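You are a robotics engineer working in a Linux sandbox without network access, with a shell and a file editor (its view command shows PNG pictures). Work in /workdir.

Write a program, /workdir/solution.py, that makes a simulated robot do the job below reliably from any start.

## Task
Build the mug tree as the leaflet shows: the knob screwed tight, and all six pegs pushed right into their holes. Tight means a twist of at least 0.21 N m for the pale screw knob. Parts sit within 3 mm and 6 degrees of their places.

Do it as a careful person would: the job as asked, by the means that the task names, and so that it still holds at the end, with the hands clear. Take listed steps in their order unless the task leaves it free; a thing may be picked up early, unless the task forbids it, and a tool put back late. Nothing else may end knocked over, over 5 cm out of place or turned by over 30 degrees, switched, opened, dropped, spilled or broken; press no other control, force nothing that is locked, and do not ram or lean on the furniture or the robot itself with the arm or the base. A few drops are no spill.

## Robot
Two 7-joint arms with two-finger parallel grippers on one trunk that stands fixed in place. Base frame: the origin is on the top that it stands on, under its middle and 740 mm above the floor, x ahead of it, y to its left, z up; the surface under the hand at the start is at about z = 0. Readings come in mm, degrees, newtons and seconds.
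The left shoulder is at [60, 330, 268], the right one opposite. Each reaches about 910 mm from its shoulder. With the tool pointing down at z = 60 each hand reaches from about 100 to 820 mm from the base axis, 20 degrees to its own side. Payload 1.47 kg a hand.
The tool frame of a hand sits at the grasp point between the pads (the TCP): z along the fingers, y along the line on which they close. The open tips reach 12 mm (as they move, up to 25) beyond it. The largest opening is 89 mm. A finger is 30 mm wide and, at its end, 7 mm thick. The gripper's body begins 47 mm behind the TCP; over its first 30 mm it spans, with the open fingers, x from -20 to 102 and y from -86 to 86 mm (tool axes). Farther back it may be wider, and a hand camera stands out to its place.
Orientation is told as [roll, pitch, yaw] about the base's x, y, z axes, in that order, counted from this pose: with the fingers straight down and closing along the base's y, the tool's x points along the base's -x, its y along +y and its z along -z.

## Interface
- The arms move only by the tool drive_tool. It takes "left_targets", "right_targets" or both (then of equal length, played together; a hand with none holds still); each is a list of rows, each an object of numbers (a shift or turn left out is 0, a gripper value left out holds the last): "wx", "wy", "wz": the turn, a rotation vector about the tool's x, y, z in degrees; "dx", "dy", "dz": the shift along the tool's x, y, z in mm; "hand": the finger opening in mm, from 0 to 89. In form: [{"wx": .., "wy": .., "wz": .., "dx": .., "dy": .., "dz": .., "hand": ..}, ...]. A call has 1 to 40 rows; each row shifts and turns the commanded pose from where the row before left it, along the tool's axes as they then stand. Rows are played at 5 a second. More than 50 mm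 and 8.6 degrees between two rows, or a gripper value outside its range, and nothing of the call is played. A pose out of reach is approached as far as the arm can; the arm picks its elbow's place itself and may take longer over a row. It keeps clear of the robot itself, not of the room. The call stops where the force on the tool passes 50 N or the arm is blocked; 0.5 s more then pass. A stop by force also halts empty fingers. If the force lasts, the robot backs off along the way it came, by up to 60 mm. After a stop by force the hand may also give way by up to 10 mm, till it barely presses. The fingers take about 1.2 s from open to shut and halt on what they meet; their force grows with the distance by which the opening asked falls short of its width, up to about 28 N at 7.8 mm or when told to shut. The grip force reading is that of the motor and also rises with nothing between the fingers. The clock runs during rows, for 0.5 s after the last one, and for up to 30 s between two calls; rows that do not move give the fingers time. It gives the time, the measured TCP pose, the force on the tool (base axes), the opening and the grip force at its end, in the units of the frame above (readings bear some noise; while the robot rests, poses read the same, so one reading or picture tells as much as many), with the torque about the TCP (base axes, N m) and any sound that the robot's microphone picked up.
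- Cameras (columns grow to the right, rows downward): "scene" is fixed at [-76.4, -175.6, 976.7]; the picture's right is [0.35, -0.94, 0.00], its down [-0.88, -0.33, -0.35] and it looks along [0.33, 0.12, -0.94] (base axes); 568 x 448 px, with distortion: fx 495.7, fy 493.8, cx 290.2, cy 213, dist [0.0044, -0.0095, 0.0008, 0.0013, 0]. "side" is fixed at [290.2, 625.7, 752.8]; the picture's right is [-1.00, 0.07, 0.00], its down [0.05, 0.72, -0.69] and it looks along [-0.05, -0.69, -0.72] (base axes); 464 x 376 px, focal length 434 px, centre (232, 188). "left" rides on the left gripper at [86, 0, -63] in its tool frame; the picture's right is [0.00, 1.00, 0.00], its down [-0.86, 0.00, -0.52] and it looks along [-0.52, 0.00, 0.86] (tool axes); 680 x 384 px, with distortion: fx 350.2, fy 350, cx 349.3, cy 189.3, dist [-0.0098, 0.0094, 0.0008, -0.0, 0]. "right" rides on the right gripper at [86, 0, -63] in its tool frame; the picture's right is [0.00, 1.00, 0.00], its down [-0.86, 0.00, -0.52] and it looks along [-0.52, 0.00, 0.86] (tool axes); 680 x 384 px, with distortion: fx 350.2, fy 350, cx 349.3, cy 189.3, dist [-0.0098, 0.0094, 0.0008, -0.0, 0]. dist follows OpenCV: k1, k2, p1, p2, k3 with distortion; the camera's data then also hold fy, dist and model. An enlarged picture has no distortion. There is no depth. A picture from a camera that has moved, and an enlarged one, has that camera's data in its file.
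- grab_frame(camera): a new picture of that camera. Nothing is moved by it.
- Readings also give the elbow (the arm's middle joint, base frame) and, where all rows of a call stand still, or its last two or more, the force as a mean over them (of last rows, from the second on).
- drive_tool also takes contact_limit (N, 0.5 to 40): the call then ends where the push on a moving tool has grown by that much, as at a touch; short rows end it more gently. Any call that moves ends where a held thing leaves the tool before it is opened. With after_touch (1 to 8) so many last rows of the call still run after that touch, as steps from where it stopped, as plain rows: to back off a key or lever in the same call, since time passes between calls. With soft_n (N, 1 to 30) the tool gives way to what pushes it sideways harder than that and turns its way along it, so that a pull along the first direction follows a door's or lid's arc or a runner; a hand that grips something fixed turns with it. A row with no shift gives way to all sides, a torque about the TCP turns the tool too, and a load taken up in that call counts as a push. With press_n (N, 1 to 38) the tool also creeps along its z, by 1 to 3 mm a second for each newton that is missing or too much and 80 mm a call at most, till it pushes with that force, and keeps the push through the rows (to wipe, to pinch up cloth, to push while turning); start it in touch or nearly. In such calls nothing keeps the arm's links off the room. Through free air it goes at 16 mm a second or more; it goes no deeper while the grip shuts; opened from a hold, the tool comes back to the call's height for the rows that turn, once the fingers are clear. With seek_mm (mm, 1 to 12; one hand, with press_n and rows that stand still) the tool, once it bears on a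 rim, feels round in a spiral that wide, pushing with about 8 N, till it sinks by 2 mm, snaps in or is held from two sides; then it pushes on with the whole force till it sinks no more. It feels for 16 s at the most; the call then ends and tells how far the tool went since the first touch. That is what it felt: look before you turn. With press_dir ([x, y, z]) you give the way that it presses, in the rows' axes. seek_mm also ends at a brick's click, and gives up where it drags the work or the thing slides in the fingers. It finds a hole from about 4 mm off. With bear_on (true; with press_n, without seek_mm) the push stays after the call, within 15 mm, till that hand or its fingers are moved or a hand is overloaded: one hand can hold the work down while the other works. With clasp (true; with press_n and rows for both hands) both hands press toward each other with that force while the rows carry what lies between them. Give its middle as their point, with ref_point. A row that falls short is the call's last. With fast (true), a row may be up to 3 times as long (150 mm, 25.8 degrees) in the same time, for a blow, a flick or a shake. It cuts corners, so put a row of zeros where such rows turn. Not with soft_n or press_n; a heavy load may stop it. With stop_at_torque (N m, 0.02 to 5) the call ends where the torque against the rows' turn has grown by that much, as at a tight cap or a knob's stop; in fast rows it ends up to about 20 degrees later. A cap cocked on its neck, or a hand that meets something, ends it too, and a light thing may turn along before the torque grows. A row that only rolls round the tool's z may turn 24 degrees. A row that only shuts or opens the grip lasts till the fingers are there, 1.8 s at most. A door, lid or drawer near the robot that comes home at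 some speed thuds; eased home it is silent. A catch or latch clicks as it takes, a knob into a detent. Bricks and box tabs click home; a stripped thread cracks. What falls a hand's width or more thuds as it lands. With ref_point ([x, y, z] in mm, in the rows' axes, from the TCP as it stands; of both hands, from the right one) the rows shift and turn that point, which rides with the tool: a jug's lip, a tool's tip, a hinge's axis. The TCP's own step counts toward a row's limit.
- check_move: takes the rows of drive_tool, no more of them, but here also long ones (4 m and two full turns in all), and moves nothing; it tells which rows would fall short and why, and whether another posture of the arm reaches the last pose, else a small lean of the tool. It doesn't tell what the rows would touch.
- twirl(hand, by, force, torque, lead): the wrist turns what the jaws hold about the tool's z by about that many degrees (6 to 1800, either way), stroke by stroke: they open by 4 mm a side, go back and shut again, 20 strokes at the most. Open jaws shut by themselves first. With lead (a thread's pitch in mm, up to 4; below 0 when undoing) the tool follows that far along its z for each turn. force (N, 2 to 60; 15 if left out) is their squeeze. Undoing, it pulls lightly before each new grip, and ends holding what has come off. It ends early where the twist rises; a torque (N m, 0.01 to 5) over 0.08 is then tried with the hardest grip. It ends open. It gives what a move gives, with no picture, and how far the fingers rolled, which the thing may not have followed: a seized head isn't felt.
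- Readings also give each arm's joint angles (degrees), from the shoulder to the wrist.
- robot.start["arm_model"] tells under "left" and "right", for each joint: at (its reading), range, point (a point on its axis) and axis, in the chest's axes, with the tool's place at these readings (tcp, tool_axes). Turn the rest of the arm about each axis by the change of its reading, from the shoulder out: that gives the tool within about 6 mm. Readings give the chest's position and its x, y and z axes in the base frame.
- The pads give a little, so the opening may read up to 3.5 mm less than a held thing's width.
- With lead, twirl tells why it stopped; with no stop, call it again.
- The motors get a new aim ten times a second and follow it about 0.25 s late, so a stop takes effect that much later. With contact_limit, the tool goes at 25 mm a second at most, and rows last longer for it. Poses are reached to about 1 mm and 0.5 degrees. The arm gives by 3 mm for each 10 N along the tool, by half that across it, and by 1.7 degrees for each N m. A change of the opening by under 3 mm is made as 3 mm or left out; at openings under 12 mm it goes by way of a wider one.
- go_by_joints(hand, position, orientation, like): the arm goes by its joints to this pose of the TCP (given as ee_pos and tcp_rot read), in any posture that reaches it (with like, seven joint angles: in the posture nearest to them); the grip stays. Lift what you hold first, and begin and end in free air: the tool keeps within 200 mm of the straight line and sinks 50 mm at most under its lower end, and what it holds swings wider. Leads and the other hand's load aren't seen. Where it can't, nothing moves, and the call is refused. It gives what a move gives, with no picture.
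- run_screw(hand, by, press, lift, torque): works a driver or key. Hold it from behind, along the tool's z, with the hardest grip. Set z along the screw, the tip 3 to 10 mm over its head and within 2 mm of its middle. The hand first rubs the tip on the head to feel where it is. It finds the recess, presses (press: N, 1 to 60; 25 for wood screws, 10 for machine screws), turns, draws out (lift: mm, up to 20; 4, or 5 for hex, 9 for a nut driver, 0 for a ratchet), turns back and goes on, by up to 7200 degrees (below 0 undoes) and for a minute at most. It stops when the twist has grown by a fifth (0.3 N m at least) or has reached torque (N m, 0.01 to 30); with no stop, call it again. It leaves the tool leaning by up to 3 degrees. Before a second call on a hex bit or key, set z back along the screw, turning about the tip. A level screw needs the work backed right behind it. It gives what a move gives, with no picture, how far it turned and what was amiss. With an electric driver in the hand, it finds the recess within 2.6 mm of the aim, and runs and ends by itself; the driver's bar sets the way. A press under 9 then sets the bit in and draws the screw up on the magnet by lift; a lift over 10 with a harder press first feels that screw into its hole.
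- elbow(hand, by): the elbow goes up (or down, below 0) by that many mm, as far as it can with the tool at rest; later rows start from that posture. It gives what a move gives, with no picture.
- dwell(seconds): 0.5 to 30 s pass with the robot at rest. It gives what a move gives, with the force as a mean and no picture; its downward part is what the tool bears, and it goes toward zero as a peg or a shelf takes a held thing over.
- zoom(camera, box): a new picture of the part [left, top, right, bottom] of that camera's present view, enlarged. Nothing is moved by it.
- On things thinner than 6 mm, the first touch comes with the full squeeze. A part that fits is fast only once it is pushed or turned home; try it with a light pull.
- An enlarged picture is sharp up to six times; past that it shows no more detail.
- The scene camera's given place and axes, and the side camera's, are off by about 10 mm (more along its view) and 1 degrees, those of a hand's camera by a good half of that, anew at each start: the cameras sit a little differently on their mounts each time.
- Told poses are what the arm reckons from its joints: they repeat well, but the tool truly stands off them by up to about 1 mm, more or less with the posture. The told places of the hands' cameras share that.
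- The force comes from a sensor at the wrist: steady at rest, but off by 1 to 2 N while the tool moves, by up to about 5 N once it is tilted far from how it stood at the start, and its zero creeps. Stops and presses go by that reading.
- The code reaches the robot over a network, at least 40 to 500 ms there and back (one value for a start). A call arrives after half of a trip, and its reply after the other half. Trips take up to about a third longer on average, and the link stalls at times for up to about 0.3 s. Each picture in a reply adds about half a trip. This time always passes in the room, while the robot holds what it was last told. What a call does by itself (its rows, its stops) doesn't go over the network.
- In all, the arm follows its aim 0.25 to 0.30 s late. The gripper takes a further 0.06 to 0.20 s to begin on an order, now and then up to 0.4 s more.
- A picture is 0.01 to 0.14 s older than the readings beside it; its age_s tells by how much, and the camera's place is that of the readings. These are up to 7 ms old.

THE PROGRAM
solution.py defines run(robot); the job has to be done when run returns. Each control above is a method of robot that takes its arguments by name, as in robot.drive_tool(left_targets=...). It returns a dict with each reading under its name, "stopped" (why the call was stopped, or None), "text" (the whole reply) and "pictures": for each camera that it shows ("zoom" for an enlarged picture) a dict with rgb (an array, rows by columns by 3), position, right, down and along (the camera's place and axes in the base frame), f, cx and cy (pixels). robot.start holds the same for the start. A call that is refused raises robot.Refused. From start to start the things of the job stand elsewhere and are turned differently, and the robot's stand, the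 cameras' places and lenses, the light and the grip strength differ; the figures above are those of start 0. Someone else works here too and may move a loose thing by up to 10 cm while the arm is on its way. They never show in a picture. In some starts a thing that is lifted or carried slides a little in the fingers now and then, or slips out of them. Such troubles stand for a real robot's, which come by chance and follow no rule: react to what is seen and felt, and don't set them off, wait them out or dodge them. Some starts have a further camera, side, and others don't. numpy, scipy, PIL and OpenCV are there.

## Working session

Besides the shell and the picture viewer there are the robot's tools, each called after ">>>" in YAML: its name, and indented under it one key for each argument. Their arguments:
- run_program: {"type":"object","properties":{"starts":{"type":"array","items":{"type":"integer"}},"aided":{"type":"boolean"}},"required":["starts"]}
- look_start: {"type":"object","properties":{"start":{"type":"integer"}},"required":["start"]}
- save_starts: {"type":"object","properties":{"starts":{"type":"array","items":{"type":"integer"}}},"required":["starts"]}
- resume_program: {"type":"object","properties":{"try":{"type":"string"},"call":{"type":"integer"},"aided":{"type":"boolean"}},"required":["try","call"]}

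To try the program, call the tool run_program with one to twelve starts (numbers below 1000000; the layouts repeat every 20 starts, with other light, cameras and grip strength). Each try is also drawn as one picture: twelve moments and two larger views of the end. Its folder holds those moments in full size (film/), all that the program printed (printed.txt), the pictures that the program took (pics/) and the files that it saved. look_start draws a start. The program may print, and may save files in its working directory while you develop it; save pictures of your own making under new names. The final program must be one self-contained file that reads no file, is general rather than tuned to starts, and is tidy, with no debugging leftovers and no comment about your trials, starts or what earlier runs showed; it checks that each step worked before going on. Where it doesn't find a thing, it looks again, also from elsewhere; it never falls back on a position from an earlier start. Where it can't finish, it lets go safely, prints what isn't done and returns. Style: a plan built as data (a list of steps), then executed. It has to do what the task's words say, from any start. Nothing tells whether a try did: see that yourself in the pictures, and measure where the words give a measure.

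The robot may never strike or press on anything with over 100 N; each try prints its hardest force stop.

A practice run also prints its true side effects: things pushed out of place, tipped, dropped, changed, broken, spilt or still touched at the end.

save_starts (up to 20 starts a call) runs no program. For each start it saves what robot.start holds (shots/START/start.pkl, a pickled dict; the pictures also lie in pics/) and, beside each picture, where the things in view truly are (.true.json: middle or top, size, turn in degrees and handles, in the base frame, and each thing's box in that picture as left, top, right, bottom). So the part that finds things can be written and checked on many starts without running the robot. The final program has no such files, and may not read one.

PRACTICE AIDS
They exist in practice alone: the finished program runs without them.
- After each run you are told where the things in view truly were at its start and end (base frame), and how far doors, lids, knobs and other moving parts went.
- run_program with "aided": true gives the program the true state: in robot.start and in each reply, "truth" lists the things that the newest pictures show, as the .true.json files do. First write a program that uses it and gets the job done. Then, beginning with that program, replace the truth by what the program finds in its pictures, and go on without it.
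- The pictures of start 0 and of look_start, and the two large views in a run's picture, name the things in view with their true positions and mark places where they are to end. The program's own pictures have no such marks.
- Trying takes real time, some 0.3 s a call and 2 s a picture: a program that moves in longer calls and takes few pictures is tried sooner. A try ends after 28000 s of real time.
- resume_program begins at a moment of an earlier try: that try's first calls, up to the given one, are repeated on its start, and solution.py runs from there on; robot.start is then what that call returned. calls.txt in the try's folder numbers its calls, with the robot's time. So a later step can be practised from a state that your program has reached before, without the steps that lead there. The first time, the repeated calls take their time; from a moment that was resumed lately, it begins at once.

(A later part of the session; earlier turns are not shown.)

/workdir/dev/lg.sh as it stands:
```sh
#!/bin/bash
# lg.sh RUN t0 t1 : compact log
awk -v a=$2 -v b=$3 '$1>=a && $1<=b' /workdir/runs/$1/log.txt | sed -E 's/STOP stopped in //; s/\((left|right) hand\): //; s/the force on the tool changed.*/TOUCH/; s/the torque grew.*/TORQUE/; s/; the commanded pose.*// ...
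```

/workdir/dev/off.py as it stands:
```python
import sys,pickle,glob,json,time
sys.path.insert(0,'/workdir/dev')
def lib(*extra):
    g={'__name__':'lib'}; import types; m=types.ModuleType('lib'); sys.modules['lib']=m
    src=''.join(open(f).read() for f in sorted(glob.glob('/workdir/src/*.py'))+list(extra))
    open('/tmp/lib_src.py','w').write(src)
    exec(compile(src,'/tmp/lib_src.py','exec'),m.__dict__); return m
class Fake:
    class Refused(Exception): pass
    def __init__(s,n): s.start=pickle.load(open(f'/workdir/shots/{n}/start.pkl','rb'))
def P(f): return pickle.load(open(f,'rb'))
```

```bash
cd /workdir; cat dev/summ.txt | cut -c1-260 | head -70
```

```text
== 0 ['scene', 'right', 'left', 'side'] [383.5, 82.1, 333.4] [373.1, -273.6, 309.6] [0.0, -0.1, 0.1] [0.1, -0.1, 0.0] [0.1, -0.0, 268.0] [ -76.4 -175.6  976.7] (448, 568, 3) (384, 680, 3) 350.2
    dark mug peg [174.0, -270.0, 56.0] [17.0, 17.0, 95.0] 77.0 0 [8.0, 103.0] 
    dark mug peg [185.0, -223.0, 56.0] [17.0, 17.0, 95.0] 77.0 0 [8.0, 103.0] 
    dark mug peg [196.0, -177.0, 56.0] [17.0, 17.0, 95.0] 77.0 0 [8.0, 103.0] 
    dark mug peg [220.0, -281.0, 56.0] [17.0, 17.0, 95.0] 77.0 0 [8.0, 103.0] 
    dark mug peg [231.0, -235.0, 56.0] [17.0, 17.0, 95.0] 77.0 0 [8.0, 103.0] 
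    dark mug peg [242.0, -188.0, 56.0] [17.0, 17.0, 95.0] 77.0 0 [8.0, 103.0] 
    long red spacer [286.0, 244.0, 26.0] [36.0, 36.0, 52.0] -155.0 0 [0.0, 52.0] 
    mug tree foot [268.0, -29.0, 141.0] [160.0, 160.0, 281.0] -87.0 0 [0.0, 281.0] 
    mug tree leaflet [531.0, 143.0, 133.0] [420.0, 193.0, 265.0] -91.0 0 [0.0, 265.0] 
    pale peg hub [50.0, 147.0, 25.0] [58.0, 58.0, 50.0] -61.0 0 [0.0, 50.0] 
    pale peg hub [356.0, 112.0, 25.0] [58.0, 58.0, 50.0] -93.0 0 [0.0, 50.0] 
    pale screw knob [414.0, -169.0, 16.0] [31.0, 31.0, 48.0] -115.0 90 [0.0, 31.0] 
    peg block [208.0, -229.0, 14.0] [144.0, 92.0, 28.0] -103.0 0 [0.0, 28.0] 
    round mallet [545.0, -590.0, 120.0] [74.0, 74.0, 240.0] 90.0 0 [0.0, 240.0] 
    short red collar [116.0, -91.0, 10.0] [36.0, 36.0, 20.0] -6.0 0 [0.0, 20.0] 
== 1 ['scene', 'right', 'left', 'side'] [379.4, 96.7, 302.3] [384.9, -256.9, 305.8] [0.0, 0.0, 0.0] [0.0, -0.1, 0.1] [-0.0, -0.2, 268.1] [609.4  29.6 984.8] (448, 568, 3) (384, 680, 3) 350.2
    dark mug peg [347.0, -325.0, 56.0] [17.0, 17.0, 95.0] 53.0 0 [8.0, 103.0] 
    dark mug peg [376.0, -287.0, 56.0] [17.0, 17.0, 95.0] 53.0 0 [8.0, 103.0] 
    dark mug peg [385.0, -354.0, 56.0] [17.0, 17.0, 95.0] 53.0 0 [8.0, 103.0] 
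    dark mug peg [405.0, -249.0, 56.0] [17.0, 17.0, 95.0] 53.0 0 [8.0, 103.0] 
    dark mug peg [414.0, -316.0, 56.0] [17.0, 17.0, 95.0] 53.0 0 [8.0, 103.0] 
    dark mug peg [443.0, -278.0, 56.0] [17.0, 17.0, 95.0] 53.0 0 [8.0, 103.0] 
    long red spacer [450.0, 296.0, 26.0] [36.0, 36.0, 52.0] -23.0 0 [0.0, 52.0] 
    mug tree foot [354.0, -30.0, 141.0] [160.0, 160.0, 281.0] 1.0 0 [0.0, 281.0] 
    mug tree leaflet [659.0, 162.0, 133.0] [420.0, 193.0, 265.0] -82.0 0 [0.0, 265.0] 
    pale peg hub [143.0, 4.0, 25.0] [58.0, 58.0, 50.0] 130.0 0 [0.0, 50.0] 
    pale peg hub [390.0, 203.0, 25.0] [58.0, 58.0, 50.0] -22.0 0 [0.0, 50.0] 
    pale screw knob [402.0, -168.0, 24.0] [31.0, 31.0, 48.0] 110.0 0 [0.0, 48.0] 
    peg block [395.0, -301.0, 14.0] [144.0, 92.0, 28.0] -127.0 0 [0.0, 28.0] 
    short red collar [322.0, 92.0, 10.0] [36.0, 36.0, 20.0] -135.0 0 [0.0, 20.0] 
== 2 ['scene', 'right', 'left', 'side'] [382.3, 85.2, 353.0] [422.1, -188.9, 271.1] [0.0, 0.0, 0.0] [-0.1, 0.1, -0.1] [0.2, -0.0, 268.0] [  25.7 -192.5 1014.1] (448, 568, 3) (384, 680, 3) 350.2
    dark mug peg [324.0, -182.0, 56.0] [17.0, 17.0, 95.0] 101.0 0 [8.0, 103.0] 
    dark mug peg [333.0, -230.0, 56.0] [17.0, 17.0, 95.0] 101.0 0 [8.0, 103.0] 
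    dark mug peg [343.0, -277.0, 56.0] [17.0, 17.0, 95.0] 101.0 0 [8.0, 103.0] 
    dark mug peg [371.0, -173.0, 56.0] [17.0, 17.0, 95.0] 101.0 0 [8.0, 103.0] 
    dark mug peg [380.0, -220.0, 56.0] [17.0, 17.0, 95.0] 101.0 0 [8.0, 103.0] 
    dark mug peg [390.0, -267.0, 56.0] [17.0, 17.0, 95.0] 101.0 0 [8.0, 103.0] 
    long red spacer [239.0, 224.0, 26.0] [36.0, 36.0, 52.0] 171.0 0 [0.0, 52.0] 
    mug tree foot [176.0, 29.0, 141.0] [160.0, 160.0, 281.0] -25.0 0 [0.0, 281.0] 
    mug tree leaflet [540.0, 342.0, 133.0] [420.0, 193.0, 265.0] -74.0 0 [0.0, 265.0] 
    pale peg hub [227.0, 305.0, 25.0] [58.0, 58.0, 50.0] -142.0 0 [0.0, 50.0] 
    pale peg hub [317.0, 204.0, 25.0] [58.0, 58.0, 50.0] -143.0 0 [0.0, 50.0] 
    pale screw knob [454.0, -6.0, 24.0] [31.0, 31.0, 48.0] 111.0 0 [0.0, 48.0] 
    peg block [357.0, -225.0, 14.0] [144.0, 92.0, 28.0] -79.0 0 [0.0, 28.0] 
    round mallet [645.0, -490.0, 120.0] [74.0, 74.0, 240.0] 90.0 0 [0.0, 240.0] 
    short red collar [428.0, 68.0, 10.0] [36.0, 36.0, 20.0] -94.0 0 [0.0, 20.0] 
== 3 ['scene', 'right', 'left', 'side'] [379.1, 98.3, 291.8] [309.6, -643.5, 278.6] [0.0, 0.0, 0.0] [0.0, 0.0, 0.0] [-0.1, 0.0, 268.0] [ -36.3 -161.4 1173.9] (448, 568, 3) (384, 680, 3) 350.2
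    dark mug peg [324.0, -198.0, 56.0] [17.0, 17.0, 95.0] 91.0 0 [8.0, 103.0] 
    dark mug peg [325.0, -294.0, 56.0] [17.0, 17.0, 95.0] 91.0 0 [8.0, 103.0] 
    dark mug peg [325.0, -246.0, 56.0] [17.0, 17.0, 95.0] 91.0 0 [8.0, 103.0] 
    dark mug peg [372.0, -198.0, 56.0] [17.0, 17.0, 95.0] 91.0 0 [8.0, 103.0] 
    dark mug peg [373.0, -294.0, 56.0] [17.0, 17.0, 95.0] 91.0 0 [8.0, 103.0] 
    dark mug peg [373.0, -246.0, 56.0] [17.0, 17.0, 95.0] 91.0 0 [8.0, 103.0] 
    long red spacer [225.0, 214.0, 26.0] [36.0, 36.0, 52.0] -94.0 0 [0.0, 52.0] 
    mug tree foot [314.0, -1.0, 141.0] [160.0, 160.0, 281.0] -102.0 0 [0.0, 281.0] 
    mug tree leaflet [541.0, 279.0, 133.0] [420.0, 193.0, 265.0] -91.0 0 [0.0, 265.0] 
    pale peg hub [229.0, -208.0, 25.0] [58.0, 58.0, 50.0] 150.0 0 [0.0, 50.0] 
    pale peg hub [294.0, 298.0, 25.0] [58.0, 58.0, 50.0] -164.0 0 [0.0, 50.0] 
    pale screw knob [504.0, -40.0, 24.0] [31.0, 31.0, 48.0] 78.0 0 [0.0, 48.0] 
    peg block [349.0, -246.0, 14.0] [144.0, 92.0, 28.0] -89.0 0 [0.0, 28.0] 
    round mallet [595.0, -540.0, 120.0] [74.0, 74.0, 240.0] 90.0 0 [0.0, 240.0] 
    short red collar [172.0, 82.0, 10.0] [36.0, 36.0, 20.0] -119.0 0 [0.0, 20.0] 
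== 4 ['scene', 'right', 'left', 'side'] [335.1, 201.9, 344.4] [380.3, -94.2, 360.8] [-0.1, 0.0, 0.1] [0.1, 0.0, -0.1] [0.0, -0.0, 268.0] [  31.   237.4 1089. ] (448, 568, 3) (384, 680, 3) 350.2
    dark mug peg [177.0, -39.0, 56.0] [17.0, 17.0, 95.0] 123.0 0 [8.0, 103.0] 
    dark mug peg [203.0, -79.0, 56.0] [17.0, 17.0, 95.0] 123.0 0 [8.0, 103.0] 
    dark mug peg [217.0, -13.0, 56.0] [17.0, 17.0, 95.0] 123.0 0 [8.0, 103.0] 
    dark mug peg [229.0, -120.0, 56.0] [17.0, 17.0, 95.0] 123.0 0 [8.0, 103.0] 
    dark mug peg [243.0, -53.0, 56.0] [17.0, 17.0, 95.0] 123.0 0 [8.0, 103.0] 
    dark mug peg [269.0, -94.0, 56.0] [17.0, 17.0, 95.0] 123.0 0 [8.0, 103.0] 
```

```bash
cd /workdir; grep -E "^==|knob|foot" dev/summ.txt | awk '/^==/{printf "\n%s ", $2; next} {sub(/\[31.0, 31.0, 48.0\]|\[160.0, 160.0, 281.0\]/,""); printf "%s | ", $0}' | cut -c1-170; cat dev/reach.py; (SPY=1 python3 dev/fake.py 19 > /dev/null & SPY=1 python3 dev/fake.py 9 > /dev/null; wait); grep -n "start_knob" /tmp/spy19/log.txt | head -22 | cut -c1-200
```

```text
0     mug tree foot [268.0, -29.0, 141.0]  -87.0 0 [0.0, 281.0]  |     pale screw knob [414.0, -169.0, 16.0]  -115.0 90 [0.0, 31.0]  | 
1     mug tree foot [354.0, -30.0, 141.0]  1.0 0 [0.0, 281.0]  |     pale screw knob [402.0, -168.0, 24.0]  110.0 0 [0.0, 48.0]  | 
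2     mug tree foot [176.0, 29.0, 141.0]  -25.0 0 [0.0, 281.0]  |     pale screw knob [454.0, -6.0, 24.0]  111.0 0 [0.0, 48.0]  | 
3     mug tree foot [314.0, -1.0, 141.0]  -102.0 0 [0.0, 281.0]  |     pale screw knob [504.0, -40.0, 24.0]  78.0 0 [0.0, 48.0]  | 
4     mug tree foot [228.0, 128.0, 141.0]  -91.0 0 [0.0, 281.0]  |     pale screw knob [364.0, -32.0, 16.0]  96.0 90 [0.0, 31.0]  | 
5     mug tree foot [291.0, 52.0, 141.0]  -101.0 0 [0.0, 281.0]  |     pale screw knob [451.0, 30.0, 16.0]  142.0 90 [0.0, 31.0]  | 
6     mug tree foot [363.0, -111.0, 141.0]  -78.0 0 [0.0, 281.0]  |     pale screw knob [380.0, -307.0, 16.0]  97.0 90 [0.0, 31.0]  | 
7     mug tree foot [334.0, 281.0, 141.0]  -89.0 0 [0.0, 281.0]  |     pale screw knob [423.0, 158.0, 24.0]  103.0 0 [0.0, 48.0]  | 
8     mug tree foot [383.0, 57.0, 141.0]  -93.0 0 [0.0, 281.0]  |     pale screw knob [459.0, -79.0, 16.0]  177.0 90 [0.0, 31.0]  | 
9     mug tree foot [205.0, -25.0, 141.0]  92.0 0 [0.0, 281.0]  |     pale screw knob [429.0, -113.0, 16.0]  -90.0 90 [0.0, 31.0]  | 
10     mug tree foot [355.0, 28.0, 141.0]  -14.0 0 [0.0, 281.0]  |     pale screw knob [529.0, 19.0, 16.0]  -64.0 90 [0.0, 31.0]  | 
11     mug tree foot [194.0, 76.0, 141.0]  -174.0 0 [0.0, 281.0]  |     pale screw knob [259.0, -96.0, 24.0]  60.0 0 [0.0, 48.0]  | 
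12     mug tree foot [201.0, 0.0, 141.0]  114.0 0 [0.0, 281.0]  |     pale screw knob [359.0, -91.0, 24.0]  80.0 0 [0.0, 48.0]  | 
13     mug tree foot [300.0, 174.0, 141.0]  -98.0 0 [0.0, 281.0]  |     pale screw knob [405.0, -8.0, 24.0]  71.0 0 [0.0, 48.0]  | 
14     mug tree foot [162.0, 155.0, 141.0]  -22.0 0 [0.0, 281.0]  |     pale screw knob [340.0, -133.0, 16.0]  -4.0 90 [0.0, 31.0]  | 
15     mug tree foot [357.0, 8.0, 141.0]  -87.0 0 [0.0, 281.0]  |     pale screw knob [543.0, -69.0, 24.0]  55.0 0 [0.0, 48.0]  | 
16     mug tree foot [363.0, 91.0, 141.0]  72.0 0 [0.0, 281.0]  |     pale screw knob [443.0, -64.0, 24.0]  70.0 0 [0.0, 48.0]  | 
17     mug tree foot [284.0, -99.0, 141.0]  -4.0 0 [0.0, 281.0]  |     pale screw knob [444.0, -148.0, 16.0]  23.0 90 [0.0, 31.0]  | 
18     mug tree foot [281.0, 105.0, 141.0]  -88.0 0 [0.0, 281.0]  |     pale screw knob [467.0, 32.0, 24.0]  74.0 0 [0.0, 48.0]  | 
19     mug tree foot [232.0, -38.0, 141.0]  102.0 0 [0.0, 281.0]  |     pale screw knob [402.0, -222.0, 24.0]  122.0 0 [0.0, 48.0]  | 
# which grasps of a loose thing are feasible in any posture: reach.py LAYOUT shape [stackcount]
import sys; sys.path.insert(0,'/workdir/dev'); sys.argv,args=sys.argv[:1],sys.argv[1:]
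from fake import *
s=Sim(int(args[0])); b=L.Builder(s); B=b.bench; B.foot,B.rod=s.foot,s.rod; B.loose=[t for t in s.things if t.shape in KIT]; B.bystanders=[Thing(MALLET,t.frame) for t in s.things if t.shape is TM]; B.sockets=s.sockets
for sh,z in list(zip((HUB,SPACER,HUB,COLLAR),(98,148,200,250)))[:int(args[2])]:
    t=next(t for t in B.loose if t.shape is sh); B.loose.remove(t); B.stack.append(Thing(sh,shifted(B.foot.frame,UP*z)))
for a in b.rig.arms: b.park(a)
th=[t for t in B.loose if t.shape.name==args[1]][0]; print(th.place); rng=np.random.default_rng(0); g=GRIPS[th.shape]
for arm in b.rig.arms:
    Pn=Planner(arm,B,g.opening); near=B.obstacles(arm,[th]); lk=arm.linkage
    for lean in (0,20,35,-20,-35,-50):
        gs=g.poses(th,[lean]); nat={r.choice for r in Pn.routes(Choices([picking(x) for x in gs],[th]))}
        out=[]
        for k,G in enumerate(gs):
            j0=rng.uniform(lk.low+20,lk.high-20,(40,7)); T0=lk.forward(j0)[0]
            paths=np.array([np.concatenate([line(T,G,8),[G]*3]) for T in T0]); po,sh=lk.follow(j0,paths); ok=(sh[:,-1]<1)&(Pn.slack(po[:,-1])>6)
            if not ok.any(): continue
            gp=Pn.gaps(Pn.bare,paths[ok][:,-1:],po[ok][:,-1:],near)[:,0]
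            if gp.max()>4: out.append(f"{k*15}:{gp.max():.0f}"+'*'*(k in nat)); best=po[ok][gp.argmax(),-1]
        print(arm.side,lean,' '.join(out),best.round() if out else '')
172: 193.6 PIC 31 right start_knob>thread>look 
173: 195.2 r start_knob>thread>move n4  p[264.7 -61.1 341.1] F[ 0.  0. -6.] tw-0.00 o30.8 J[ -3 -39  39 123  23  89 153]  
174: 195.2 PIC 32 right start_knob>thread>look 
175: 195.2    fit#49 start_knob>thread>measure_load v[31, 32] ['knob'] d[ 0.3  0.  -0.3] r[-0. -0. -0.] -> [  0.3   0.   34.8] yaw15.0 ag1.00 n138
176: 195.2    fit#50 start_knob>thread>measure_load v[31, 32] ['knob'] d[ 0.4  0.  -0.4] r[-0.  -0.1 -0. ] -> [  0.3   0.   34.7] yaw15.0 ag1.00 n138
177: 195.2    fit#51 start_knob>thread>measure_tree v[31, 32] ['rod', 'collar'] d[ 0.   0.1 -0.8] r[ 0.  0.  0.] -> [231.9 -38.   -0.8] yaw0.0 ag0.90 n232
182: 201.4 r start_knob>move n3  p[232.1 -37.8 319.4] F[ 0.  0. -6.] tw-0.00 o30.8 J[ -1 -42  43 126  27  88 157]  
183: 202.8 r start_knob>rest n3  p[232.1 -37.8 319.4] F[ 0.  0. -6.] tw-0.00 o30.8 J[ -1 -42  43 126  27  88 157]  
184: 204.0 r start_knob>move n2  p[232.1 -37.8 316.4] F[ 0.   0.  -5.8] tw-0.00 o30.8 J[ -1 -42  43 127  27  87 157]  
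185: 205.4 r start_knob>rest n3  p[232.1 -37.8 316.4] F[ 0.   0.  -5.8] tw-0.00 o30.8 J[ -1 -42  43 127  27  87 157]  
186: 206.8 r start_knob>move n3  p[232.2 -37.8 341.4] F[ 0.  0. -6.] tw-0.00 o30.8 J[ -2 -41  42 122  26  91 157]  
189: 208.2 PIC 33 right start_knob>thread>look 
190: 209.8 r start_knob>thread>move n4  p[264.9 -60.7 340.8] F[ 0.  0. -6.] tw-0.00 o30.8 J[ -4 -39  39 123  23  89 153]  
191: 209.8 PIC 34 right start_knob>thread>look 
192: 209.8    fit#52 start_knob>thread>measure_load v[33, 34] ['knob'] d[ 0.  0. -0.] r[ 0. -0. -0.] -> [  0.3   0.   34.8] yaw15.0 ag1.00 n138
193: 209.8    fit#53 start_knob>thread>measure_load v[33, 34] ['knob'] d[ 0.1 -0.  -0. ] r[-0.  -0.1 -0. ] -> [  0.3   0.   34.8] yaw15.0 ag1.00 n138
194: 209.8    fit#54 start_knob>thread>measure_tree v[33, 34] ['rod', 'collar'] d[-0.   0.1 -0.8] r[ 0.  0.  0.] -> [231.9 -37.9  -0.8] yaw0.0 ag0.90 n232
199: 216.0 r start_knob>move n3  p[232.1 -37.7 319.4] F[ 0.  0. -6.] tw-0.00 o30.8 J[ -1 -42  43 126  27  88 157]  
200: 217.4 r start_knob>rest n3  p[232.1 -37.7 319.4] F[ 0.  0. -6.] tw-0.00 o30.8 J[ -1 -42  43 126  27  88 157]  
201: 218.6 r start_knob>move n2  p[232.1 -37.7 316.4] F[ 0.   0.  -5.8] tw-0.00 o30.8 J[ -1 -42  43 127  27  87 157]  
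202: 220.0 r start_knob>rest n3  p[232.1 -37.7 316.4] F[ 0.   0.  -5.8] tw-0.00 o30.8 J[ -1 -42  43 127  27  87 157]  
203: 221.4 r start_knob>move n3  p[232.1 -37.7 341.4] F[ 0.  0. -6.] tw-0.00 o30.8 J[ -2 -41  42 122  26  91 157]  
```

```bash
cd /workdir; for r in 016_start1 016_start2 016_start3 016_start12 017_start1 017_start2 017_start3 017_start12; do echo == $r; J=1 dev/lg.sh $r 0 9999 | grep -E " start_knob( n|>rest)" | cut -c1-120; done 2>/dev/null | head -70; grep -n "upper peg 3" -A14 /tmp/spy9/log.txt | cut -c1-210 | head -40;  grep -n '!!!' /tmp/spy9/log.txt | head -3
```

```text
== 016_start1
 262.6 r start_knob n37 p[354.9 -28.3 311.4] F[-2.3 -2.1 7.1] tw0.04 o30.8 J[23 -12 20 116 4 76 155] 
 263.9 r start_knob n3 p[354.8 -28.6 311.3] F[-0.4 1.1 -1.9] tw0.00 o30.8 J[23 -12 20 115 4 76 155] 
 265.3 r start_knob>rest n3 p[354.9 -28.7 311.3] F[-0.5 0.3 -2.7] tw-0.01 o30.8 J[23 -12 20 115 4 76 155] 
 266.5 r start_knob n2 p[354.9 -28.6 311.3] F[-1.8 -0.9 3.1] tw-0.03 o30.8 J[23 -12 20 115 4 76 155] 
 267.9 r start_knob>rest n3 p[354.9 -28.6 311.3] F[-1.8 -1. 3.1] tw-0.02 o30.8 J[23 -12 20 115 4 76 155] 
== 016_start2
 290.3 l start_knob n38 p[177.9 26.8 311.5] F[2.5 1.6 4.4] tw0.04 o30.4 J[107 -36 -28 131 -16 82 -125] 
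 292.0 l start_knob n3 p[176.8 27.1 311.9] F[0.2 -0.7 -7.5] tw0.01 o30.4 J[107 -36 -28 131 -16 82 -126] 
 293.6 l start_knob>rest n3 p[177.1 26.7 312.3] F[0. -0.5 -8.4] tw0.00 o30.4 J[107 -36 -28 131 -16 82 -126] 
 295.1 l start_knob n2 p[177.2 26.3 311.6] F[0.9 -0.8 -2.6] tw-0.01 o30.4 J[107 -36 -28 131 -16 82 -126] 
 296.7 l start_knob>rest n3 p[177.1 26.5 311.6] F[1.2 -1.6 -1.1] tw-0.00 o30.4 J[107 -36 -28 131 -16 82 -126] 
== 016_start3
== 016_start12
 230.2 l start_knob n38 p[201.3 0.1 311.3] F[0.1 2.3 5.4] tw0.02 o30.2 J[83 -24 -13 126 -6 78 -139] 
 231.5 l start_knob n3 p[201.1 0.3 311.4] F[0.8 -0.5 -4.4] tw0.02 o30.2 J[83 -24 -13 126 -6 78 -139] 
 232.8 l start_knob>rest n3 p[201.2 0.2 311.3] F[0.3 -0.2 -6.1] tw0.00 o30.2 J[83 -24 -13 126 -6 78 -139] 
 234.0 l start_knob n2 p[201.3 0.1 311.3] F[-0.3 1.6 1.] tw-0.01 o30.2 J[83 -24 -13 126 -6 78 -139] 
 235.3 l start_knob>rest n3 p[201.3 0.1 311.3] F[0. 1. 2.6] tw-0.01 o30.2 J[83 -24 -13 126 -6 78 -139] 
== 017_start1
 259.5 r start_knob n38 p[351.9 -29.9 312.] F[-0.6 -3.4 7.3] tw0.02 o31.2 J[78 -15 -28 117 -8 75 133] 
 260.9 r start_knob n3 p[351.1 -29. 312.4] F[0.8 -0.9 -3.6] tw-0.02 o31.2 J[78 -15 -28 117 -8 75 133] 
 262.3 r start_knob>rest n3 p[351.2 -28.8 312.4] F[0.5 -0.7 -5.] tw0.00 o31.2 J[78 -14 -28 116 -8 75 133] 
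 263.5 r start_knob n2 p[351.7 -29.1 312.2] F[-0.1 -2.4 1.6] tw0.01 o31.2 J[78 -14 -28 116 -8 75 133] 
 264.8 r start_knob>rest n3 p[351.5 -29.2 312.1] F[0.3 -2.5 2.4] tw0.02 o31.2 J[78 -15 -28 117 -8 75 133] 
== 017_start2
 280.9 r start_knob n38 p[176.2 28.3 311.5] F[-0.8 -1.7 4.6] tw0.04 o30.7 J[42 -22 25 123 9 77 144] 
 282.5 r start_knob n3 p[175.9 27.8 311.5] F[0.8 -0.2 -6.6] tw-0.01 o30.7 J[42 -22 25 123 9 78 145] 
 284.1 r start_knob>rest n3 p[175.9 28.3 312.] F[0.4 -0.3 -7.7] tw0.01 o30.7 J[42 -22 25 123 9 78 145] 
 285.6 r start_knob n2 p[176. 28.6 311.6] F[-0.6 -1. -1.5] tw-0.01 o30.7 J[42 -22 25 123 9 78 145] 
 287.3 r start_knob>rest n3 p[176. 28.5 311.6] F[-0.5 0. -0.1] tw-0.01 o30.7 J[42 -22 25 123 9 77 145] 
== 017_start3
 244.0 r start_knob n39 p[315.5 1.5 312.] F[1.2 1.4 2.5] tw0.02 o31.2 J[45 -12 6 116 1 76 150] 
 245.2 r start_knob n3 p[314.7 1.1 312.1] F[0.6 1.3 -4.3] tw-0.02 o31.2 J[45 -12 7 116 1 76 150] 
 246.6 r start_knob>rest n3 p[314.8 1.1 312.] F[0. 1. -6.8] tw0.00 o31.2 J[45 -12 7 116 1 76 150] 
 247.7 r start_knob n2 p[315.1 1.6 311.9] F[0.3 1.7 -2.6] tw0.01 o31.2 J[45 -12 7 116 1 76 150] 
 248.9 r start_knob>rest n3 p[315. 1.4 311.9] F[0.4 2.3 -1.2] tw0.00 o31.2 J[45 -12 7 116 1 76 150] 
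== 017_start12
 311.3 l start_knob n38 p[203. 1.3 311.6] F[-0.1 -0.9 4.9] tw0.02 o30.2 J[91 -25 -20 126 -8 78 -141] 
 312.6 l start_knob n3 p[202.8 2.8 312.] F[0.2 -1. -3.6] tw0.01 o30.2 J[91 -26 -20 126 -8 78 -141] 
 313.9 l start_knob>rest n3 p[203. 2.6 311.9] F[0.1 -0.6 -5.] tw0.02 o30.2 J[91 -26 -20 126 -8 78 -141] 
 315.0 l start_knob n2 p[202.7 1.5 311.6] F[0.1 -1.7 1.] tw0.01 o30.2 J[91 -25 -20 126 -8 78 -141] 
 316.4 l start_knob>rest n3 p[202.7 1.7 311.6] F[0.3 -2.4 2.1] tw0.02 o30.2 J[91 -26 -20 126 -8 78 -141] 
587: 561.7 ===== upper peg 3
588- 561.7 REFUSED right take_peg>park>travel [ 320. -430.  410.] [ 0.  0. -1.] 6 would fall short
589- 561.7 REFUSED right take_peg>park>travel [ 320. -430.  410.] [ 0.  0. -1.] 6 would fall short
590- 561.7 REFUSED right take_peg>park>travel [ 320. -430.  410.] [ 0.  0. -1.] 6 would fall short
591- 561.7 REFUSED right take_peg>park>travel [ 320. -430.  410.] [ 0.  0. -1.] 7 would fall short
592- 561.7 REFUSED right take_peg>park>travel [ 320. -430.  410.] [ 0.  0. -1.] 7 would fall short
593- 561.7 REFUSED right take_peg>park>travel [ 300. -360.  410.] [ 0.  0. -1.] 6 would fall short
594- 561.7 REFUSED right take_peg>park>travel [ 320. -430.  410.] [ 0.  0. -1.] 7 would fall short
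595- 561.7 REFUSED right take_peg>park>travel [ 220. -520.  410.] [ 0.  0. -1.] 7 would fall short
596- 561.7 REFUSED right turn_tree>park>travel [ 320. -430.  410.] [ 0.  0. -1.] 6 would fall short
597- 561.7 REFUSED right turn_tree>park>travel [ 320. -430.  410.] [ 0.  0. -1.] 6 would fall short
598- 561.7 REFUSED right turn_tree>park>travel [ 320. -430.  410.] [ 0.  0. -1.] 6 would fall short
599- 561.7 REFUSED right turn_tree>park>travel [ 320. -430.  410.] [ 0.  0. -1.] 7 would fall short
600- 561.7 REFUSED right turn_tree>park>travel [ 320. -430.  410.] [ 0.  0. -1.] 7 would fall short
601- 561.7 REFUSED right turn_tree>park>travel [ 300. -360.  410.] [ 0.  0. -1.] 6 would fall short
630: 576.2 !!!!! NoWay the right arm finds no way
643: 576.2 !!!!! NoWay the right arm finds no way
656: 576.2 !!!!! NoWay the right arm finds no way
```

```bash
cd /workdir; awk '$1>=470 && $1<=577' /tmp/spy9/log.txt | grep -E "^ *[0-9.]+ (r |=====|REF)" | sed -E 's/ F\[[^]]*\] tw[^ ]* / /; s/ +/ /g' | cut -c1-170 | uniq | head -60
```

```text
 473.8 r fit_peg>push_in n16 {'contact_limit': 7} p[257.6 -69. 161.1] o14.0 J[-25 -9 48 143 50 80 -55] 
 475.2 r fit_peg>push_in>move n4 {'contact_limit': 13} p[252.9 -65.1 156. ] o14.0 J[-24 -9 49 144 50 79 -55] STOP the force on the tool changed by as much as was asked 
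 476.4 r fit_peg>release>set_fingers n1 p[252.9 -65.1 156. ] o30.0 J[-24 -9 49 144 50 79 -55] 
 478.4 r fit_peg>move n6 p[ 296.8 -102. 204.2] o30.0 J[-29 -8 43 135 43 89 -54] 
 478.4 ===== upper peg 1
 481.4 r turn_tree>park>travel n11 p[ 319.6 -430. 410.1] o30.0 J[ -36 -36 9 118 5 98 -118] 
 494.0 r take>go>travel n12 p[ 263.1 -293.7 168.5] o30.0 J[-38 -74 41 166 39 84 -43] 
 495.4 r take>steer>move n3 p[ 262.9 -294. 135.5] o30.0 J[-36 -72 47 170 45 79 -43] 
 498.3 r take>steer>move n3 {'contact_limit': 5} p[ 263. -293.9 83.4] o30.0 J[-34 -66 58 175 56 69 -44] 
 499.5 r take>steer>move n2 {'contact_limit': 5} p[ 262.9 -293.9 73.5] o30.0 J[-34 -64 60 175 58 66 -45] 
 500.9 r fetch>take>set_fingers n1 p[ 262.9 -293.9 73.5] o14.0 J[-34 -64 60 175 58 66 -45] 
 502.7 r fetch>take>move n5 p[ 262.9 -293.9 103.5] o14.0 J[-34 -69 53 173 51 73 -43] 
 504.1 r fetch>take>move n3 p[ 262.9 -293.9 163.5] o14.0 J[-37 -74 42 166 40 84 -43] 
 506.9 r fit_peg>go>travel n10 p[283.1 -90.9 291.9] o14.0 J[-37 -22 46 128 49 107 -50] 
 507.9 r fit_peg>steer>move n1 p[278. -86.9 286.1] o14.0 J[-36 -23 47 130 50 107 -50] 
 509.1 r push_in>steer>move n2 p[270.6 -80.8 274.1] o14.0 J[-36 -24 47 132 51 105 -51] 
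 513.1 r fit_peg>push_in n16 {'contact_limit': 7} p[256.8 -69.1 262.9] o14.0 J[-34 -26 48 135 53 104 -51] 
 514.5 r fit_peg>push_in>move n4 {'contact_limit': 13} p[252.2 -65.1 257.8] o14.0 J[-33 -27 49 136 54 103 -51] STOP the force on the tool changed by as much as was asked 
 515.7 r fit_peg>release>set_fingers n1 p[252.2 -65.1 257.8] o30.0 J[-33 -27 49 136 54 103 -51] 
 517.7 r fit_peg>move n6 p[ 295.9 -102.4 306. ] o30.0 J[-38 -20 45 125 47 109 -50] 
 517.7 ===== upper peg 2
 520.5 r turn_tree>park>travel n10 p[ 320.1 -429.9 410.2] o30.0 J[-51 -38 17 118 11 99 -80] 
 538.0 r take>go>travel n11 p[ 235.4 -226.8 161.8] o30.0 J[-31 -62 57 153 34 91 -52] 
 539.4 r take>steer>move n3 p[ 227. -235.1 130.7] o30.0 J[-29 -63 61 158 37 87 -52] 
 542.3 r take>steer>move n3 {'contact_limit': 5} p[ 214.5 -247.6 81.9] o30.0 J[-28 -61 68 165 45 79 -52] 
 543.7 r take>steer>move n3 {'contact_limit': 5} p[ 212.1 -250.1 72.5] o30.0 J[-27 -60 70 166 46 78 -53] 
 545.1 r fetch>take>set_fingers n1 p[ 212.1 -250.1 72.5] o14.0 J[-27 -60 70 166 46 78 -53] 
 546.9 r fetch>take>move n5 p[ 212. -250.1 102.5] o14.0 J[-26 -64 63 164 41 83 -53] 
 548.3 r fetch>take>move n3 p[ 212. -250. 162.5] o14.0 J[-26 -67 52 159 32 93 -53] 
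 550.9 r fit_peg>go>travel n9 p[286.5 -86.1 291.3] o14.0 J[-56 5 81 114 29 106 -34] 
 551.9 r fit_peg>steer>move n1 p[281.7 -82.5 285.5] o14.0 J[-56 4 82 115 30 106 -35] 
 553.1 r push_in>steer>move n2 p[274.4 -76.3 273.6] o14.0 J[-56 3 82 117 31 104 -36] 
 557.1 r fit_peg>push_in n16 {'contact_limit': 7} p[260.7 -64.6 262.4] o14.0 J[-56 -2 83 120 34 103 -38] 
 558.5 r fit_peg>push_in>move n4 {'contact_limit': 13} p[255.8 -60.5 257. ] o14.0 J[-56 -3 83 121 35 102 -39] STOP the force on the tool changed by as much as was asked 
 559.7 r fit_peg>release>set_fingers n1 p[255.8 -60.5 257. ] o30.0 J[-56 -3 83 121 35 102 -39] 
 561.7 r fit_peg>move n6 p[313.6 -76. 302.2] o30.0 J[-45 19 77 107 21 104 -24] 
 561.7 ===== upper peg 3
 561.7 REFUSED right take_peg>park>travel [ 320. -430. 410.] [ 0. 0. -1.] 6 would fall short
 561.7 REFUSED right take_peg>park>travel [ 320. -430. 410.] [ 0. 0. -1.] 7 would fall short
 561.7 REFUSED right take_peg>park>travel [ 300. -360. 410.] [ 0. 0. -1.] 6 would fall short
 561.7 REFUSED right take_peg>park>travel [ 320. -430. 410.] [ 0. 0. -1.] 7 would fall short
 561.7 REFUSED right take_peg>park>travel [ 220. -520. 410.] [ 0. 0. -1.] 7 would fall short
 561.7 REFUSED right turn_tree>park>travel [ 320. -430. 410.] [ 0. 0. -1.] 6 would fall short
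 561.7 REFUSED right turn_tree>park>travel [ 320. -430. 410.] [ 0. 0. -1.] 7 would fall short
 561.7 REFUSED right turn_tree>park>travel [ 300. -360. 410.] [ 0. 0. -1.] 6 would fall short
 561.7 REFUSED right turn_tree>park>travel [ 320. -430. 410.] [ 0. 0. -1.] 7 would fall short
 561.7 REFUSED right turn_tree>park>travel [ 220. -520. 410.] [ 0. 0. -1.] 7 would fall short
 576.2 REFUSED right take>go>travel [ 220.1 -297.9 162.5] [-0.3 -0.2 -0.9] 6 would fall short
 576.2 REFUSED right take>go>travel [ 220.1 -297.9 162.5] [-0.3 -0.2 -0.9] 7 would fall short
 576.2 REFUSED right take>go>travel [ 220.1 -297.9 162.5] [-0.3 -0.2 -0.9] 8 would fall short
 576.2 REFUSED right take>go>travel [ 220.1 -297.9 162.5] [-0.3 -0.2 -0.9] 10 would fall short
 576.2 REFUSED right go>park>travel [ 320. -430. 410.] [ 0. 0. -1.] 6 would fall short
 576.2 REFUSED right go>park>travel [ 320. -430. 410.] [ 0. 0. -1.] 7 would fall short
 576.2 REFUSED right go>park>travel [ 300. -360. 410.] [ 0. 0. -1.] 6 would fall short
 576.2 REFUSED right go>park>travel [ 320. -430. 410.] [ 0. 0. -1.] 7 would fall short
 576.2 REFUSED right go>park>travel [ 220. -520. 410.] [ 0. 0. -1.] 7 would fall short
 576.2 REFUSED right take>go>travel [ 220.1 -297.9 162.5] [-0.3 -0.2 -0.9] 6 would fall short
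 576.2 REFUSED right take>go>travel [ 220.1 -297.9 162.5] [-0.3 -0.2 -0.9] 7 would fall short
 576.2 REFUSED right take>go>travel [ 220.1 -297.9 162.5] [-0.3 -0.2 -0.9] 8 would fall short
 576.2 REFUSED right take>go>travel [ 220.1 -297.9 162.5] [-0.3 -0.2 -0.9] 10 would fall short
```

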